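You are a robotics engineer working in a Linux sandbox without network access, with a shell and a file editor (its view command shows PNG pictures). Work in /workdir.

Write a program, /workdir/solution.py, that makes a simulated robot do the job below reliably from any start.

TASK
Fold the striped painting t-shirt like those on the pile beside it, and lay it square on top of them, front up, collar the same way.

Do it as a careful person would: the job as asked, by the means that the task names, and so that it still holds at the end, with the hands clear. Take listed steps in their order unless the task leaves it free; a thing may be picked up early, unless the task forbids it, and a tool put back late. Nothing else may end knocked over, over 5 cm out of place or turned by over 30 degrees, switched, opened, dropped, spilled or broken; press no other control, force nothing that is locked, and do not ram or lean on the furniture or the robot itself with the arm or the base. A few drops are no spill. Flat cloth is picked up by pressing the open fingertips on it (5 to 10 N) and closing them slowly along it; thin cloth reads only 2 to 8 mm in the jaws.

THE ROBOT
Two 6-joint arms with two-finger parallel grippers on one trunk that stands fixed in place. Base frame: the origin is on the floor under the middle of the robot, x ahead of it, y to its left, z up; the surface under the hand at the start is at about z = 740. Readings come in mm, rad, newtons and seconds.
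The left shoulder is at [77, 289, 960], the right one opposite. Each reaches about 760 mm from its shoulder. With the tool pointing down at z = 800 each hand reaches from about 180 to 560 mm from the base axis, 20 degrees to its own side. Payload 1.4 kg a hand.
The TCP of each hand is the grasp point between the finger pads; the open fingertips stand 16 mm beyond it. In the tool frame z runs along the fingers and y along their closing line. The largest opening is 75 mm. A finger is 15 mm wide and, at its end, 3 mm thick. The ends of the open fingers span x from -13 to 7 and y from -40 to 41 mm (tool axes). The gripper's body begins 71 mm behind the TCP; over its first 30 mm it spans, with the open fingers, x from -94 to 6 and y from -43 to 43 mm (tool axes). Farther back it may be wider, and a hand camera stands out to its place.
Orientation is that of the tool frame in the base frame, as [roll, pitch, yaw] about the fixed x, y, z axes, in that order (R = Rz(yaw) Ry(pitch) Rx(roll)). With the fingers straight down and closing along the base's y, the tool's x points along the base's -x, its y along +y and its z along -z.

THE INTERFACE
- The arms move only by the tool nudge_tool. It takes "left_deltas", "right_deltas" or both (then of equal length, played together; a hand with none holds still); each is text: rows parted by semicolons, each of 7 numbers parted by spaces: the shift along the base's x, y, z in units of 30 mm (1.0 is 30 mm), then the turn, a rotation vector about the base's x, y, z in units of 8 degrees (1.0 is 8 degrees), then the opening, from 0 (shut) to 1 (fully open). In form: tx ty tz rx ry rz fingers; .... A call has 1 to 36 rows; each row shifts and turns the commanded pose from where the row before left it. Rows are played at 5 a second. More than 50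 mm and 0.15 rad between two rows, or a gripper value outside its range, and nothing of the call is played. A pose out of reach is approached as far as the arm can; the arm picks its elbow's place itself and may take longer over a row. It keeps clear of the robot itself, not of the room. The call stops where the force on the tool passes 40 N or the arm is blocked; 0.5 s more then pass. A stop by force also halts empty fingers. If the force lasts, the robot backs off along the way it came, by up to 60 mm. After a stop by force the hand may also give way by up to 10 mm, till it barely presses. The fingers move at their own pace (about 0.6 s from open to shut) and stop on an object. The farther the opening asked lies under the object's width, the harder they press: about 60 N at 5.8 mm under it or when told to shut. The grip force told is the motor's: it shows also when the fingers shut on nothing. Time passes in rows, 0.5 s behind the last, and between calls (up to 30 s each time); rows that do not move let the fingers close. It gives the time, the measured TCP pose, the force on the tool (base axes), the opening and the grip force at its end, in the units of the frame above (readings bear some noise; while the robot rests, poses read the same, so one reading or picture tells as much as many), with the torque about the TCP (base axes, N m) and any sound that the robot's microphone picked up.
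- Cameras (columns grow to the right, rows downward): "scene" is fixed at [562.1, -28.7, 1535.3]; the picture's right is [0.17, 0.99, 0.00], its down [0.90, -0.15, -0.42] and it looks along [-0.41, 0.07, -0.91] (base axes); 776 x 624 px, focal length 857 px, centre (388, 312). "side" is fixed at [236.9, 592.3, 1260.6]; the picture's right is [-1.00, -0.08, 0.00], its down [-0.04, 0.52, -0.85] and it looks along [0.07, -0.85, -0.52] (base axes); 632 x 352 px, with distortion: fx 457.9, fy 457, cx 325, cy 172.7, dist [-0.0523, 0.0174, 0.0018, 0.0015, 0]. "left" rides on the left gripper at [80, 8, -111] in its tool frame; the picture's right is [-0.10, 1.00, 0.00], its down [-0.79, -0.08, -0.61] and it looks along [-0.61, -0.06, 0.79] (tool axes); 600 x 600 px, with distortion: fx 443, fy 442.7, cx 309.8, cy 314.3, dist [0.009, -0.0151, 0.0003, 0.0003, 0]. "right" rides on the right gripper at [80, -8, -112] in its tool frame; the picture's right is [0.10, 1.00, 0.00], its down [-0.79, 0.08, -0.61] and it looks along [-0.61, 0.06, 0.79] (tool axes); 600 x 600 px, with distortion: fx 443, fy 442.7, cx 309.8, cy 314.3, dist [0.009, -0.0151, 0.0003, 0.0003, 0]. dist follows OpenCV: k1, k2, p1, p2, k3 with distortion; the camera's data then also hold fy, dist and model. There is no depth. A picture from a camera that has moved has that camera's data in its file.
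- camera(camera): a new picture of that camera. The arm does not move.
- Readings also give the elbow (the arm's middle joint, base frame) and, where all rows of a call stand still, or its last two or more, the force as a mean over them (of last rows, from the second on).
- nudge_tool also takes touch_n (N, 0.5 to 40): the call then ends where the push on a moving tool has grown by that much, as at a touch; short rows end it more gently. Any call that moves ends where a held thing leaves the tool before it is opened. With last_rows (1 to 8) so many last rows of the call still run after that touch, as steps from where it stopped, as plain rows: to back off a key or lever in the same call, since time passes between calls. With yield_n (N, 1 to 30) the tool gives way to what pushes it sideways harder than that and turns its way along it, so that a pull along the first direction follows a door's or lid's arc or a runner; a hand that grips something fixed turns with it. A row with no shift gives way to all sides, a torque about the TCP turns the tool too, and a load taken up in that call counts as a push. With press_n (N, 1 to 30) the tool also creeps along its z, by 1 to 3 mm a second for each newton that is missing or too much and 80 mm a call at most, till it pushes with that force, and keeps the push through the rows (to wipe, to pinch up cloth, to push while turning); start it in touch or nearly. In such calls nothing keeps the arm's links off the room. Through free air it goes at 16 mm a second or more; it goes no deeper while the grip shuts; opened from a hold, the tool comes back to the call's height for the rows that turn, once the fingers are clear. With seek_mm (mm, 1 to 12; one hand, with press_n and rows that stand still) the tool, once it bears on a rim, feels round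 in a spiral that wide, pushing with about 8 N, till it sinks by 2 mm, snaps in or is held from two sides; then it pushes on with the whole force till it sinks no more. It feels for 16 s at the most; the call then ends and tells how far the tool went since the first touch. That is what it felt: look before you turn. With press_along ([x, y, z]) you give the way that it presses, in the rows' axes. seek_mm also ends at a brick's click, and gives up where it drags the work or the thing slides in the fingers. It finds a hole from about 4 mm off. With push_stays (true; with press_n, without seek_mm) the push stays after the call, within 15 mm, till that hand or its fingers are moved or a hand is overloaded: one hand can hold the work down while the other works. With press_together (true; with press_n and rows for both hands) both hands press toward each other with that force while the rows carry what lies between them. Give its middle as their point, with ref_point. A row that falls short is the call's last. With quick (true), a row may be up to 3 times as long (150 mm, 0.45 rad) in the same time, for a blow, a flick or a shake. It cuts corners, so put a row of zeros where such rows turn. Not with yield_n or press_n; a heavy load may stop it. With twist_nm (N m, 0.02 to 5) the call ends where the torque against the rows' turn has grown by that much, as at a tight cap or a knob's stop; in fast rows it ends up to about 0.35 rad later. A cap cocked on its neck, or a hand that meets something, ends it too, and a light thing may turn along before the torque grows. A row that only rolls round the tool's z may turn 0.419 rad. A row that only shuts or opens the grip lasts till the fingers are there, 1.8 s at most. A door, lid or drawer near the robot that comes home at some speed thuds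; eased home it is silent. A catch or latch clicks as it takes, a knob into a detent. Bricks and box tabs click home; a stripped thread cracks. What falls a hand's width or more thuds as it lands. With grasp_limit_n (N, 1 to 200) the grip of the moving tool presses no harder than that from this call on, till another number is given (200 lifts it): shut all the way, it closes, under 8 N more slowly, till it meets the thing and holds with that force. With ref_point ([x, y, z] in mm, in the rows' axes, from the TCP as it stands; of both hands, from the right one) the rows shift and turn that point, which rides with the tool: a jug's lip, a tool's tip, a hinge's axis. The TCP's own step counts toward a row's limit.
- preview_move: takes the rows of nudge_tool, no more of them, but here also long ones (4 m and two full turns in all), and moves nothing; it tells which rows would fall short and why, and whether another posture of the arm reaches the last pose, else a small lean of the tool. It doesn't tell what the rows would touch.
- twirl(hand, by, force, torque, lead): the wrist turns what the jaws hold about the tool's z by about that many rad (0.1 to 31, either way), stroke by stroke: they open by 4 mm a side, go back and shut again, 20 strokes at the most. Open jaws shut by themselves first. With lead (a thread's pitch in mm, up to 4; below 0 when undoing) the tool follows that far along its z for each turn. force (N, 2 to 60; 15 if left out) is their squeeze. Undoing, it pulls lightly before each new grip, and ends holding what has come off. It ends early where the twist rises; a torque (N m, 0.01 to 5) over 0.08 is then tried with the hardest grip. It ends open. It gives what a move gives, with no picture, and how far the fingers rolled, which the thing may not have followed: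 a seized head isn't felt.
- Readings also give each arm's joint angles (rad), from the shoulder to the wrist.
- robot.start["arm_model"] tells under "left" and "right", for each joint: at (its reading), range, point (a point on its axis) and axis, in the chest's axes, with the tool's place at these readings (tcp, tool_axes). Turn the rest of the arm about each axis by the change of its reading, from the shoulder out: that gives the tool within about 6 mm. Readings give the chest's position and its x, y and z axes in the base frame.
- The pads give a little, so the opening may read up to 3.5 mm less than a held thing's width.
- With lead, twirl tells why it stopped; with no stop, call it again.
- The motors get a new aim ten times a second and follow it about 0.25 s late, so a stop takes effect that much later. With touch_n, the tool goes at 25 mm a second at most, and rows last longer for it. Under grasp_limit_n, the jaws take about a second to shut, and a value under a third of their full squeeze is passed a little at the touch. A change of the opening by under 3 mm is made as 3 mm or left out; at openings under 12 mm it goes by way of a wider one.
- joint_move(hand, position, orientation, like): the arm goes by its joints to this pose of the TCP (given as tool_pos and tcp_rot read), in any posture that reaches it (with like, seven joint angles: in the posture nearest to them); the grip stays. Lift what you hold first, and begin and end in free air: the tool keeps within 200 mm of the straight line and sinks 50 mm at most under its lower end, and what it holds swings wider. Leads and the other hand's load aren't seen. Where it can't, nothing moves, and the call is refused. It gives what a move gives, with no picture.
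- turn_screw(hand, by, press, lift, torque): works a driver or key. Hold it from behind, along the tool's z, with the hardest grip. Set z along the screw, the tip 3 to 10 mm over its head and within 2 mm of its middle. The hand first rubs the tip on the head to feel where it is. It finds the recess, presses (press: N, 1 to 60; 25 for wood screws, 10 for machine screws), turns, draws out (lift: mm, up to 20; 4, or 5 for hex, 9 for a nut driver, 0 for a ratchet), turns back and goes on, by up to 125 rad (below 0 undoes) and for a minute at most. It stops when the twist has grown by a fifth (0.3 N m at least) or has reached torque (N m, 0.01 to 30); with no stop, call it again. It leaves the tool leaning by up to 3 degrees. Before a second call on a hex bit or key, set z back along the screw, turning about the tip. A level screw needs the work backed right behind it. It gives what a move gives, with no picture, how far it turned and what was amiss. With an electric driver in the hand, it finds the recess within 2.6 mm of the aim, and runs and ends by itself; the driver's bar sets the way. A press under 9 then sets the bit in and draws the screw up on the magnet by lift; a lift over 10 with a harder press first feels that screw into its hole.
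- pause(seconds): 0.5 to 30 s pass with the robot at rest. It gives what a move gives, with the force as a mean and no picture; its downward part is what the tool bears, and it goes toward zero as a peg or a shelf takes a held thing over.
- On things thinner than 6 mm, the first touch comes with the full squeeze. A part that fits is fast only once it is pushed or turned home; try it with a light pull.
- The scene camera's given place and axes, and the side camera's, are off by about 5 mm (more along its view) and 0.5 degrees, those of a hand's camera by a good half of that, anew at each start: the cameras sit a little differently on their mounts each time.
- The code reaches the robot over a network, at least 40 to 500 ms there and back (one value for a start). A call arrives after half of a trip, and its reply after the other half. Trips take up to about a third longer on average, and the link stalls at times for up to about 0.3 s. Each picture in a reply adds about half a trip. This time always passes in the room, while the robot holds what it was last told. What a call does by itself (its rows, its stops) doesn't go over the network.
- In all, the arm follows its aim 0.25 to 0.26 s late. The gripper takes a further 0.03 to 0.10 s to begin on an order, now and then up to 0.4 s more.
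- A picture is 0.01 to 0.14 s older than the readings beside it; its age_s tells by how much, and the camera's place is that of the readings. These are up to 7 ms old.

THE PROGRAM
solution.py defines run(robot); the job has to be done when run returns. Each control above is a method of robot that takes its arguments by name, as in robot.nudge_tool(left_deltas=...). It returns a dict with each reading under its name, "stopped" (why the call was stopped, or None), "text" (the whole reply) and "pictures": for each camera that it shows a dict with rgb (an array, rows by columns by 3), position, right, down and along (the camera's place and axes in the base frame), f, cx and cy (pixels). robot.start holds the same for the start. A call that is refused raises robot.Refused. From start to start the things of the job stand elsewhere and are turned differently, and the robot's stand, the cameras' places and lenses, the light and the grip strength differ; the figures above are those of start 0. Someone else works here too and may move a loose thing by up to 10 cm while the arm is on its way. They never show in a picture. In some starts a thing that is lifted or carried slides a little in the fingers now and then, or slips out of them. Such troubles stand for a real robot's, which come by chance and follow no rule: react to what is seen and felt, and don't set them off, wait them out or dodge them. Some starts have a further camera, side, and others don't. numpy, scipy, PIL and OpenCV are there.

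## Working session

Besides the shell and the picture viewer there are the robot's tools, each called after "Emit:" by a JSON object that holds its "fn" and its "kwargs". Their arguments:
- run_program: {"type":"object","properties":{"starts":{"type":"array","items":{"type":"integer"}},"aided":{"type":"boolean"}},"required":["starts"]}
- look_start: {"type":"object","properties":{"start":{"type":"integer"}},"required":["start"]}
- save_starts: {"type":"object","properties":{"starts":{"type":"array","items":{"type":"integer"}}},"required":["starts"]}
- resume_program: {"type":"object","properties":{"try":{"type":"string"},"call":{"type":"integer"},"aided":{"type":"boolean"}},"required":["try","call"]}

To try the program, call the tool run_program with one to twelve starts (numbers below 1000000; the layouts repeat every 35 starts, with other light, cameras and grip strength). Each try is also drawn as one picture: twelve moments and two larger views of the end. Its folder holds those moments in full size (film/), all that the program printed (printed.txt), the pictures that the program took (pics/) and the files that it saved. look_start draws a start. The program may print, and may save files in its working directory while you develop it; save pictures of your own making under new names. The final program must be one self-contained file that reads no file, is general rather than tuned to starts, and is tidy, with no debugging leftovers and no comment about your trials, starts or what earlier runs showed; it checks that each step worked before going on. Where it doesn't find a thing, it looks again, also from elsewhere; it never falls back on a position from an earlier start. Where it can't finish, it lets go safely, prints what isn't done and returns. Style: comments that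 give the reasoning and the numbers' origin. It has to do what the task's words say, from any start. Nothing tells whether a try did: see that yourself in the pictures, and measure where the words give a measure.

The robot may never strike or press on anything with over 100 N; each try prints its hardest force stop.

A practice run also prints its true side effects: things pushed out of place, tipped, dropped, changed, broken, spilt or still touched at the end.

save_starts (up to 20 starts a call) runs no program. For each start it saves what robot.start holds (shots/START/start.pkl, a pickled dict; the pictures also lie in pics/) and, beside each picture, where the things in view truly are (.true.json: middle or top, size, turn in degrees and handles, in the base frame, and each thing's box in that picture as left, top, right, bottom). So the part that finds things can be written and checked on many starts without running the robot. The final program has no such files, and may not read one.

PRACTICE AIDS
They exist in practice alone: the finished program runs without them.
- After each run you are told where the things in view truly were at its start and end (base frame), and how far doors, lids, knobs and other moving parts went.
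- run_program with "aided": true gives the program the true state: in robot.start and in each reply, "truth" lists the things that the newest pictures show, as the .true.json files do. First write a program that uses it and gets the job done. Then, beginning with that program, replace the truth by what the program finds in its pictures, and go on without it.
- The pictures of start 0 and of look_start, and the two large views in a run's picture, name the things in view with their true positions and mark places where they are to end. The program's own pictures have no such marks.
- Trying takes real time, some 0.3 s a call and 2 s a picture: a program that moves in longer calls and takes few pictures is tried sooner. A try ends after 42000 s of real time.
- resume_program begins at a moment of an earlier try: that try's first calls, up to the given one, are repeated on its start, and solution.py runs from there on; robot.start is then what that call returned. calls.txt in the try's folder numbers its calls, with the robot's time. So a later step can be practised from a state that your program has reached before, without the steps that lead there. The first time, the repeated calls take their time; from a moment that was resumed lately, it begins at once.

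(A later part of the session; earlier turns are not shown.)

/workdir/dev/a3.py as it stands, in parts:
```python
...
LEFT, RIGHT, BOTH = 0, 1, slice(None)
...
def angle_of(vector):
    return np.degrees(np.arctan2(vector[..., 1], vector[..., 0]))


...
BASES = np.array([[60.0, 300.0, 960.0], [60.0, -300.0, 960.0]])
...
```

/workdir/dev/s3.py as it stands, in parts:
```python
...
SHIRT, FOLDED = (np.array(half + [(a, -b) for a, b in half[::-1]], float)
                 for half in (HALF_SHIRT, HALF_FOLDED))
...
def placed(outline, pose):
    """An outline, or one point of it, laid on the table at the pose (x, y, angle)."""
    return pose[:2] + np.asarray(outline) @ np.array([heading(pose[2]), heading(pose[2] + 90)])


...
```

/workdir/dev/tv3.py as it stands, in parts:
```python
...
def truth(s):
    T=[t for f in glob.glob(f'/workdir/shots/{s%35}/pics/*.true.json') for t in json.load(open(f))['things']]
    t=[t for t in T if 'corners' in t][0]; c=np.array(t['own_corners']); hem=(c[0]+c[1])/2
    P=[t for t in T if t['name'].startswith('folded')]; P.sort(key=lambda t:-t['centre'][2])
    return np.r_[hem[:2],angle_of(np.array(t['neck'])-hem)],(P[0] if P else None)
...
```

View /workdir/dev/m1.png

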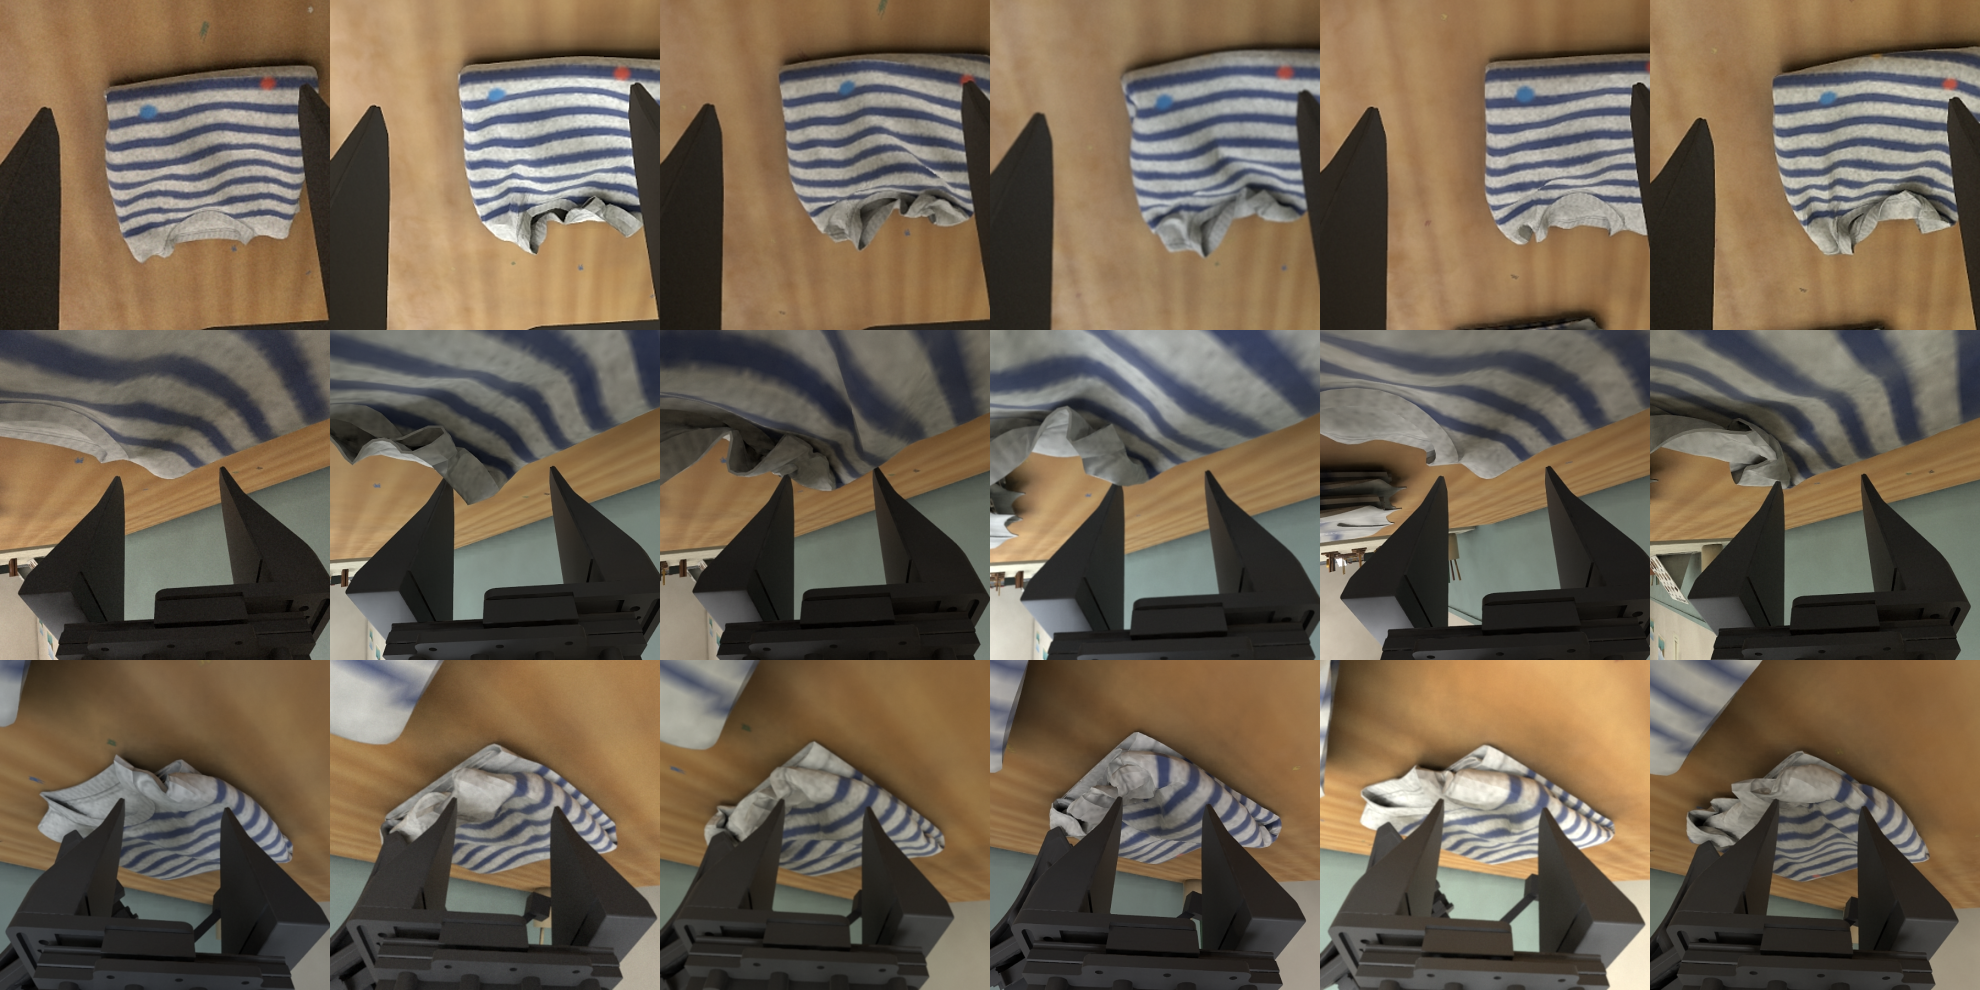

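```bash
cd /workdir && cat dev/survey.py; cat dev/dry3.py; cat dev/build3.sh; cat dev/tv3.py; python3 dev/survey.py | head -40
```

```text
import pickle, json, glob, numpy as np, cv2
np.set_printoptions(suppress=True,linewidth=200)
for s in range(35):
    d=pickle.load(open(f'shots/{s}/start.pkl','rb'))
    th={}
    for f in glob.glob(f'shots/{s}/pics/*.true.json'):
        for t in json.load(open(f))['things']:
            th[(t['name'],tuple(t['centre']))]=t
    print('==',s,list(d['pictures']),d['left_tool_pos'],d['right_tool_pos'],d['chest position'],d['pictures']['scene']['position'],d['pictures']['scene']['f'])
    for k,t in th.items():
        if 'corners' in t:
            c=np.array(t['own_corners']);n=np.array(t['neck']);h=(c[0]+c[1])/2
            print('   ',t['name'],t['centre'],'hemW %.0f'%np.linalg.norm(c[0]-c[1]),'span %.0f'%np.linalg.norm(c[2]-c[3]),'len %.0f'%np.linalg.norm(n-h),'dir %.0f'%np.degrees(np.arctan2(*(n-h)[1::-1])),'hem',h,'neck',n)
        else: print('   ',{a:b for a,b in t.items() if a!='box'})
"""Kinematic dry run of solution.py (v3): no cloth, perfect arms."""
import sys,os,pickle,json,glob,time,numpy as np
sys.path.insert(0,'/workdir/dev'); from tv3 import truth
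from scipy.spatial.transform import Rotation as Rot
PY={}
for sid in map(int,sys.argv[1].split(',')):
    os.makedirs(f'/tmp/dry/start{sid}',exist_ok=True); os.chdir(f'/tmp/dry/start{sid}')
    if os.path.exists('log.txt'): os.remove('log.txt')
    tp,pile=truth(sid)
    ns={'DRY':True,'TRUE':tp,'PILE0':pile['centre'] if pile else [380,-475]}; exec(open('/workdir/solution.py').read(),ns); ns['savetop']=lambda *a,**k:None
    class R:
        Refused=KeyError
        def __init__(s): s.start=pickle.load(open(f'/workdir/shots/{sid%35}/start.pkl','rb')); s.r=dict(s.start)
        def nudge_tool(s,**k):
            for h in ('left','right'):
                if h+'_deltas' not in k: continue
                p=np.array(s.r[h+'_tool_pos']);Q=Rot.from_euler('xyz',s.r[h+'_tcp_rot']); rows=k[h+'_deltas'].split(';')
                for row in rows:
                    x=np.array(row.split(),float); p=p+30*x[:3];Q=Rot.from_rotvec(np.radians(8*x[3:6]))*Q
                    assert np.linalg.norm(x[:3])*30<=50 and np.linalg.norm(np.radians(8*x[3:6]))<=.15 and 0<=x[6]<=1
                s.r[h+'_tool_pos']=p;s.r[h+'_tcp_rot']=Q.as_euler('xyz');s.r[h+'_width']=max(4,75*x[6])
            s.r['time_s']+=0.2*len(rows)+0.8; s.r['text']=''; s.r['stopped']=None; return dict(s.r)
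        def preview_move(s,**k): return {'text':''}
        def camera(s,camera): s.r['time_s']+=.3; return {'pictures':s.start['pictures']}
    t=time.process_time(); r=R(); ns['run'](r); print(sid,'time',round(r.r['time_s']),'cpu',round(time.process_time()-t,1)); sys.stdout.flush(); os.system("grep -E '%s' log.txt | head -60"%(sys.argv[2] if len(sys.argv)>2 else '!!|FAILED'))
cd /workdir; cat dev/a3.py dev/s3.py dev/$1 > solution.py
"""offline helpers: load v3 namespace, build Views from saved pictures"""
import sys,pickle,json,glob,os,time,numpy as np,cv2
from scipy.spatial.transform import Rotation as Rot
ns={}; exec(open('/workdir/dev/a3.py').read()+open('/workdir/dev/s3.py').read(),ns); globals().update({k:v for k,v in ns.items() if k[:2]!='__'})
def cam(f):
    j=json.load(open(f[:-4]+'.json')); j['rgb']=cv2.imread(f)[:,:,::-1]; return j
def view(f,r):
    h=0 if 'left' in os.path.basename(f) else 1; n=HANDS[h]
    return View(h,cam(f),np.array([r[k+'_tool_pos'] for k in HANDS]),Rot.from_euler('xyz',[r[k+'_tcp_rot'] for k in HANDS]).as_matrix(),r[n+'_width'])
def truth(s):
    T=[t for f in glob.glob(f'/workdir/shots/{s%35}/pics/*.true.json') for t in json.load(open(f))['things']]
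    t=[t for t in T if 'corners' in t][0]; c=np.array(t['own_corners']); hem=(c[0]+c[1])/2
    P=[t for t in T if t['name'].startswith('folded')]; P.sort(key=lambda t:-t['centre'][2])
    return np.r_[hem[:2],angle_of(np.array(t['neck'])-hem)],(P[0] if P else None)
def show(m): return np.uint8((m+1)*127)[::-1,::-1]
== 0 ['scene', 'right', 'left', 'side'] [313.8, 110.1, 952.6] [262.3, -79.1, 1006.2] [0.1, -0.0, 960.1] [ 562.1  -28.7 1535.3] 857.2
    striped t-shirt [445.0, 49.0, 742.0] hemW 333 span 504 len 434 dir 7 hem [215.5  20.  742. ] neck [646.  74. 742.]
    {'name': 'folded striped t-shirt', 'centre': [330.0, -425.0, 771.0], 'size': [189.0, 229.0, 21.0], 'yaw': -89.0, 'tilt': 0, 'foot_top_z': [761.0, 782.0]}
    {'name': 'folded striped t-shirt', 'centre': [340.0, -421.0, 750.0], 'size': [189.0, 229.0, 21.0], 'yaw': -91.0, 'tilt': 0, 'foot_top_z': [738.0, 762.0]}
== 1 ['scene', 'right', 'left', 'side'] [350.4, 180.6, 952.4] [261.3, -76.8, 998.6] [0.0, 0.1, 959.9] [ 207.2   83.5 1584.4] 857.2
    striped t-shirt [411.0, -8.0, 742.0] hemW 333 span 505 len 434 dir 1 hem [180.  -11.5 742. ] neck [614.  -4. 742.]
    {'name': 'folded striped t-shirt', 'centre': [330.0, -425.0, 771.0], 'size': [189.0, 229.0, 21.0], 'yaw': -89.0, 'tilt': 0, 'foot_top_z': [761.0, 782.0]}
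    {'name': 'folded striped t-shirt', 'centre': [340.0, -421.0, 750.0], 'size': [189.0, 229.0, 21.0], 'yaw': -91.0, 'tilt': 0, 'foot_top_z': [738.0, 762.0]}
== 2 ['scene', 'right', 'left', 'side'] [315.6, 106.8, 974.1] [305.9, -132.1, 987.1] [0.1, -0.1, 959.9] [  -2.8   27.2 1892.9] 857.2
    striped t-shirt [430.0, 9.0, 742.0] hemW 333 span 505 len 435 dir -10 hem [202.  51. 742.] neck [630. -27. 742.]
    {'name': 'folded striped t-shirt', 'centre': [330.0, -475.0, 771.0], 'size': [189.0, 229.0, 21.0], 'yaw': -89.0, 'tilt': 0, 'foot_top_z': [761.0, 782.0]}
    {'name': 'folded striped t-shirt', 'centre': [340.0, -471.0, 750.0], 'size': [189.0, 229.0, 21.0], 'yaw': -91.0, 'tilt': 0, 'foot_top_z': [738.0, 762.0]}
== 3 ['scene', 'right', 'left', 'side'] [307.5, 132.4, 981.1] [252.0, -105.4, 1018.9] [-0.0, 0.0, 960.0] [ 281.6  -10.  1595.9] 857.2
    striped t-shirt [484.0, -62.0, 742.0] hemW 333 span 505 len 434 dir 5 hem [253.5 -83.  742. ] neck [686. -44. 742.]
== 4 ['scene', 'right', 'left', 'side'] [327.5, 222.0, 952.0] [325.1, -77.8, 952.2] [-0.0, 0.1, 959.9] [ 125.5  249.3 1549.8] 857.2
    striped t-shirt [473.0, 106.0, 742.0] hemW 334 span 505 len 434 dir 7 hem [243.5  76.5 742. ] neck [674. 132. 742.]
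    {'name': 'folded striped t-shirt', 'centre': [330.0, -375.0, 771.0], 'size': [189.0, 229.0, 21.0], 'yaw': -89.0, 'tilt': 0, 'foot_top_z': [761.0, 782.0]}
    {'name': 'folded striped t-shirt', 'centre': [340.0, -371.0, 750.0], 'size': [189.0, 229.0, 21.0], 'yaw': -91.0, 'tilt': 0, 'foot_top_z': [738.0, 762.0]}
== 5 ['scene', 'right', 'left', 'side'] [362.0, 157.9, 951.5] [304.5, -137.1, 984.9] [0.0, 0.1, 960.1] [ 219.  -124.7 1575. ] 857.2
    striped t-shirt [455.0, 38.0, 742.0] hemW 332 span 505 len 435 dir 23 hem [242.  -54.5 742. ] neck [641. 118. 742.]
    {'name': 'folded striped t-shirt', 'centre': [330.0, -425.0, 771.0], 'size': [189.0, 229.0, 21.0], 'yaw': -89.0, 'tilt': 0, 'foot_top_z': [761.0, 782.0]}
    {'name': 'folded striped t-shirt', 'centre': [340.0, -421.0, 750.0], 'size': [189.0, 229.0, 21.0], 'yaw': -91.0, 'tilt': 0, 'foot_top_z': [738.0, 762.0]}
== 6 ['scene', 'right', 'left', 'side'] [303.5, 251.0, 978.9] [268.8, -41.4, 952.1] [0.1, -0.1, 960.0] [ 201.3  276.7 1560.4] 857.2
    striped t-shirt [442.0, 68.0, 742.0] hemW 333 span 505 len 435 dir 1 hem [210.5  65.5 742. ] neck [645.  71. 742.]
    {'name': 'folded striped t-shirt', 'centre': [330.0, -325.0, 771.0], 'size': [189.0, 229.0, 21.0], 'yaw': -89.0, 'tilt': 0, 'foot_top_z': [761.0, 782.0]}
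    {'name': 'folded striped t-shirt', 'centre': [340.0, -321.0, 750.0], 'size': [189.0, 229.0, 21.0], 'yaw': -91.0, 'tilt': 0, 'foot_top_z': [738.0, 762.0]}
== 7 ['scene', 'right', 'left', 'side'] [298.1, 150.1, 981.8] [320.5, -94.5, 952.9] [-0.1, 0.1, 959.8] [ 209.7 -146.2 1573.5] 857.2
    striped t-shirt [446.0, 98.0, 742.0] hemW 333 span 504 len 435 dir 12 hem [219.  52. 742.] neck [645. 139. 742.]
    {'name': 'folded striped t-shirt', 'centre': [330.0, -375.0, 771.0], 'size': [189.0, 229.0, 21.0], 'yaw': -89.0, 'tilt': 0, 'foot_top_z': [761.0, 782.0]}
    {'name': 'folded striped t-shirt', 'centre': [340.0, -371.0, 750.0], 'size': [189.0, 229.0, 21.0], 'yaw': -91.0, 'tilt': 0, 'foot_top_z': [738.0, 762.0]}
== 8 ['scene', 'right', 'left', 'side'] [301.2, 144.5, 996.1] [353.4, -175.6, 952.2] [0.1, -0.1, 960.3] [ 239.    10.8 1604. ] 857.2
    striped t-shirt [457.0, 64.0, 742.0] hemW 333 span 504 len 434 dir 2 hem [226.   56.5 742. ] neck [660.  71. 742.]
    {'name': 'folded striped t-shirt', 'centre': [330.0, -425.0, 771.0], 'size': [189.0, 229.0, 21.0], 'yaw': -89.0, 'tilt': 0, 'foot_top_z': [761.0, 782.0]}
    {'name': 'folded striped t-shirt', 'centre': [340.0, -421.0, 750.0], 'size': [189.0, 229.0, 21.0], 'yaw': -91.0, 'tilt': 0, 'foot_top_z': [738.0, 762.0]}
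== 9 ['scene', 'right', 'left', 'side'] [312.3, 242.2, 998.6] [325.1, -75.3, 952.0] [0.1, -0.1, 959.9] [ 377.3  -13.6 1575.6] 857.2
    striped t-shirt [528.0, 93.0, 742.0] hemW 333 span 505 len 435 dir -2 hem [296.5 100.5 742. ] neck [731.  87. 742.]
    {'name': 'folded striped t-shirt', 'centre': [430.0, -325.0, 771.0], 'size': [189.0, 229.0, 21.0], 'yaw': -89.0, 'tilt': 0, 'foot_top_z': [761.0, 782.0]}
    {'name': 'folded striped t-shirt', 'centre': [440.0, -320.0, 750.0], 'size': [189.0, 229.0, 21.0], 'yaw': -91.0, 'tilt': 0, 'foot_top_z': [738.0, 762.0]}
== 10 ['scene', 'right', 'left', 'side'] [264.2, 66.8, 973.7] [350.6, -181.5, 952.0] [-0.1, 0.1, 960.1] [ 107.  -160.5 1546.3] 857.2
    striped t-shirt [509.0, -4.0, 742.0] hemW 333 span 505 len 435 dir -4 hem [278.  11. 742.] neck [712. -18. 742.]Traceback (most recent call last):
  File "/workdir/dev/survey.py", line 13, in <module>
    print('   ',t['name'],t['centre'],'hemW %.0f'%np.linalg.norm(c[0]-c[1]),'span %.0f'%np.linalg.norm(c[2]-c[3]),'len %.0f'%np.linalg.norm(n-h),'dir %.0f'%np.degrees(np.arctan2(*(n-h)[1::-1])),'hem',h,'neck',n)
    ~~~~~^^^^^^^^^^^^^^^^^^^^^^^^^^^^^^^^^^^^^^^^^^^^^^^^^^^^^^^^^^^^^^^^^^^^^^^^^^^^^^^^^^^^^^^^^^^^^^^^^^^^^^^^^^^^^^^^^^^^^^^^^^^^^^^^^^^^^^^^^^^^^^^^^^^^^^^^^^^^^^^^^^^^^^^^^^^^^^^^^^^^^^^^^^^^^^^^^^^^^^^^^^
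BrokenPipeError: [Errno 32] Broken pipe
```

```bash
cd /workdir && python3 - <<'EOF' 2>/dev/null
import sys; sys.path.insert(0,'dev')
from tv3 import *
for s in range(35):
    p,pl=truth(s); out=[]
    for sg,far,near in ((-1,RIGHT,LEFT),(1,LEFT,RIGHT)):
        f=placed((385,99*sg),p); n=placed((30,99*sg),p)
        out.append('far %s r %3.0f near %s r %3.0f az %3.0f'%(f.round(),np.linalg.norm(f-BASES[far,:2]),n.round(),np.linalg.norm(n-BASES[near,:2]),angle_of(n-BASES[near,:2])))
    print('%2d'%s,p.round(),'|',out[0],'|',out[1],'|',pl['centre'][:2] if pl else None, 'sleeve y %.0f'%placed(SHIRT,p)[:,1].min())
EOF
grep -h -E "pinch \[|far grip" runs/013_start*/log.txt | grep -A1 "far grip" | grep -v '^--' | paste - - | cut -c1-150; ls -d runs/013*
```

```text
 0 [216.  20.   7.] | far [610. -30.] r 612 near [258. -74.] r 423 az -62 | far [585. 166.] r 542 near [233. 122.] r 456 az  68 | [330.0, -425.0] sleeve y -196
 1 [180. -12.   1.] | far [ 567. -104.] r 543 near [ 212. -110.] r 437 az -70 | far [563.  94.] r 544 near [208.  88.] r 415 az  69 | [330.0, -425.0] sleeve y -266
 2 [202.  51. -10.] | far [ 563. -115.] r 536 near [214. -52.] r 384 az -66 | far [599.  79.] r 582 near [249. 143.] r 482 az  67 | [330.0, -475.0] sleeve y -265
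 3 [254. -83.   5.] | far [ 646. -147.] r 605 near [ 292. -179.] r 532 az -64 | far [628.  50.] r 621 near [274.  18.] r 384 az  56 | None sleeve y -312
 4 [244.  76.   7.] | far [638.  28.] r 664 near [286. -18.] r 390 az -55 | far [613. 224.] r 558 near [261. 179.] r 519 az  67 | [330.0, -375.0] sleeve y -138
 5 [242. -54.  23.] | far [635.   7.] r 652 near [ 309. -133.] r 500 az -60 | far [556. 189.] r 508 near [230.  48.] r 388 az  64 | [330.0, -425.0] sleeve y -207
 6 [210.  66.   1.] | far [597. -29.] r 601 near [242. -33.] r 379 az -61 | far [594. 169.] r 550 near [239. 165.] r 498 az  69 | [330.0, -325.0] sleeve y -190
 7 [219.  52.  12.] | far [616.  32.] r 648 near [268. -39.] r 398 az -58 | far [576. 226.] r 522 near [229. 155.] r 485 az  70 | [330.0, -375.0] sleeve y -136
 8 [226.  56.   2.] | far [614. -30.] r 617 near [259. -41.] r 395 az -60 | far [607. 168.] r 563 near [253. 156.] r 495 az  67 | [330.0, -425.0] sleeve y -192
 9 [296. 100.  -2.] | far [678. -10.] r 683 near [323.   1.] r 399 az -49 | far [684. 187.] r 634 near [330. 199.] r 567 az  62 | [430.0, -325.0] sleeve y -170
10 [278.  11.  -4.] | far [ 656. -113.] r 624 near [301. -90.] r 458 az -58 | far [669.  84.] r 646 near [315. 108.] r 481 az  58 | [380.0, -475.0] sleeve y -271
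11 [235.  68.   3.] | far [624. -13.] r 633 near [270. -30.] r 391 az -58 | far [615. 185.] r 567 near [260. 168.] r 509 az  67 | [330.0, -375.0] sleeve y -176
12 [232. 126.  -6.] | far [604. -16.] r 613 near [251.  24.] r 336 az -55 | far [626. 181.] r 578 near [273. 221.] r 562 az  68 | [330.0, -375.0] sleeve y -170
13 [248. -34.  13.] | far [645. -46.] r 638 near [ 299. -124.] r 487 az -61 | far [601. 147.] r 563 near [255.  69.] r 417 az  62 | [330.0, -425.0] sleeve y -213
14 [258. 110.  -9.] | far [623. -48.] r 616 near [272.   8.] r 361 az -54 | far [654. 148.] r 613 near [303. 204.] r 559 az  64 | [380.0, -375.0] sleeve y -199
15 [250. -76.  21.] | far [644. -28.] r 644 near [ 313. -157.] r 523 az -61 | far [572. 156.] r 532 near [242.  27.] r 374 az  61 | [330.0, -475.0] sleeve y -231
16 [212.  48. -10.] | far [ 576. -113.] r 548 near [226. -54.] r 391 az -65 | far [609.  82.] r 590 near [259. 141.] r 484 az  66 | [330.0, -475.0] sleeve y -264
17 [214.  58.  15.] | far [612.  65.] r 662 near [270. -29.] r 390 az -57 | far [559. 256.] r 501 near [217. 162.] r 488 az  71 | [330.0, -325.0] sleeve y -103
18 [274.   7. -19.] | far [ 605. -214.] r 552 near [270. -96.] r 449 az -62 | far [671. -27.] r 693 near [336.  90.] r 478 az  55 | [380.0, -525.0] sleeve y -350
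19 [258.  20. -12.] | far [ 615. -157.] r 573 near [267. -84.] r 436 az -62 | far [656.  37.] r 651 near [308. 110.] r 479 az  59 | [380.0, -475.0] sleeve y -304
20 [236. -23.  16.] | far [634. -13.] r 642 near [ 292. -110.] r 471 az -60 | far [580. 178.] r 534 near [238.  80.] r 420 az  65 | [330.0, -425.0] sleeve y -183
21 [180.  54.   3.] | far [569. -26.] r 578 near [215. -43.] r 376 az -66 | far [560. 172.] r 516 near [205. 155.] r 477 az  72 | [330.0, -425.0] sleeve y -189
22 [188.  63.  -5.] | far [561. -72.] r 551 near [208. -38.] r 369 az -66 | far [580. 125.] r 549 near [227. 159.] r 488 az  70 | [330.0, -425.0] sleeve y -228
23 [170.  33.   2.] | far [558. -54.] r 556 near [204. -65.] r 392 az -69 | far [552. 144.] r 516 near [197. 133.] r 454 az  72 | [330.0, -425.0] sleeve y -216
24 [239. -42.  16.] | far [636. -33.] r 635 near [ 295. -130.] r 490 az -61 | far [582. 158.] r 541 near [241.  61.] r 404 az  63 | [330.0, -425.0] sleeve y -202
25 [217. 163. -11.] | far [575.  -9.] r 591 near [227.  60.] r 292 az -55 | far [614. 185.] r 566 near [266. 254.] r 591 az  70 | [330.0, -375.0] sleeve y -158
26 [172.  86.  -1.] | far [555. -20.] r 569 near [200. -14.] r 344 az -66 | far [559. 178.] r 513 near [204. 184.] r 505 az  73 | [330.0, -375.0] sleeve y -180
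27 [230.  10.   0.] | far [616. -86.] r 596 near [261. -88.] r 437 az -63 | far [615. 112.] r 586 near [260. 110.] r 456 az  64 | [330.0, -425.0] sleeve y -248
28 [190.   8.   1.] | far [577. -85.] r 560 near [222. -90.] r 422 az -67 | far [574. 113.] r 547 near [219. 108.] r 438 az  69 | [380.0, -475.0] sleeve y -246
29 [236.  -9.  14.] | far [633.  -9.] r 643 near [289. -97.] r 459 az -60 | far [584. 183.] r 537 near [240.  94.] r 433 az  65 | [330.0, -425.0] sleeve y -177
30 [205. -36.   2.] | far [ 593. -121.] r 563 near [ 239. -134.] r 470 az -68 | far [586.  77.] r 571 near [231.  64.] r 402 az  65 | [380.0, -475.0] sleeve y -284
31 [184. 102.   0.] | far [570.   5.] r 594 near [215.   4.] r 334 az -62 | far [569. 203.] r 518 near [214. 202.] r 525 az  73 | [330.0, -375.0] sleeve y -156
32 [207. -48. -10.] | far [ 569. -212.] r 517 near [ 219. -151.] r 478 az -71 | far [603. -17.] r 629 near [254.  44.] r 395 az  61 | [330.0, -525.0] sleeve y -362
33 [258.  34.  -5.] | far [ 632. -101.] r 605 near [278. -67.] r 427 az -59 | far [651.  96.] r 625 near [297. 130.] r 491 az  61 | [380.0, -475.0] sleeve y -256
34 [224.  34.  11.] | far [620.  12.] r 642 near [272. -57.] r 415 az -59 | far [582. 206.] r 530 near [234. 137.] r 471 az  68 | [330.0, -375.0] sleeve y -155
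    far grip 385 dx 0	    pinch [564.   95.1 209.   90.3] [ -9.3  15.2  -0.   19.9 -22.9   0.5]
    far grip 340 dx 8.083662988650076	    pinch [624.7  87.4 315.4 109.1] [-14.7  29.3  -0.1  20.1   0.6   0.1]
    far grip 385 dx 0	    pinch [599.4 152.2 253.4  72.9] [ 2.7 18.5 -0.  37.9 -0.5  0. ]
    far grip 375 dx 0	    pinch [644.5 150.3 303.5 202.4] [-20.2  41.2  -0.1  34.7  21.4   0.8]
    far grip 295 dx 0	    pinch [586.9   3.1 338.   93.8] [-30.8  31.3  -0.1   5.9  19.    0.2]
    far grip 340 dx 0	    pinch [611.9  45.6 309.  111.8] [-23.5  35.9  -0.1  12.4   8.8   0.2]
    far grip 385 dx 0	    pinch [599.4  77.8 251.1 146.4] [-21.4  29.2  -0.    1.4  -9.4   0.8]
    far grip 385 dx 0	    pinch [576.8 126.8 222.9 155.1] [-14.7  20.2  -0.   -7.7 -26.3   0.5]
    far grip 385 dx 0	    pinch [617.4 185.7 269.2 254.8] [-19.5  23.1   0.3 -45.9 -27.6   3. ]
    far grip 385 dx 0	    pinch [579.4 228.  231.9 155.6] [ 1.3 21.9 -0.1 67.1  1.4  1.4]
    far grip 385 dx 0	    pinch [606.2 171.3 251.5 157.5] [-8.5 31.6 -0.1 53.1  4.   1.5]
    far grip 355 dx 33.90194890645057	    pinch [655.2 187.7 330.4 198.1] [-12.6  31.9  -0.1  23.8  24.4   0.1]
runs/013_start1
runs/013_start10
runs/013_start13
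runs/013_start14
runs/013_start18
runs/013_start19
runs/013_start2
runs/013_start22
runs/013_start25
runs/013_start7
runs/013_start8
runs/013_start9
```

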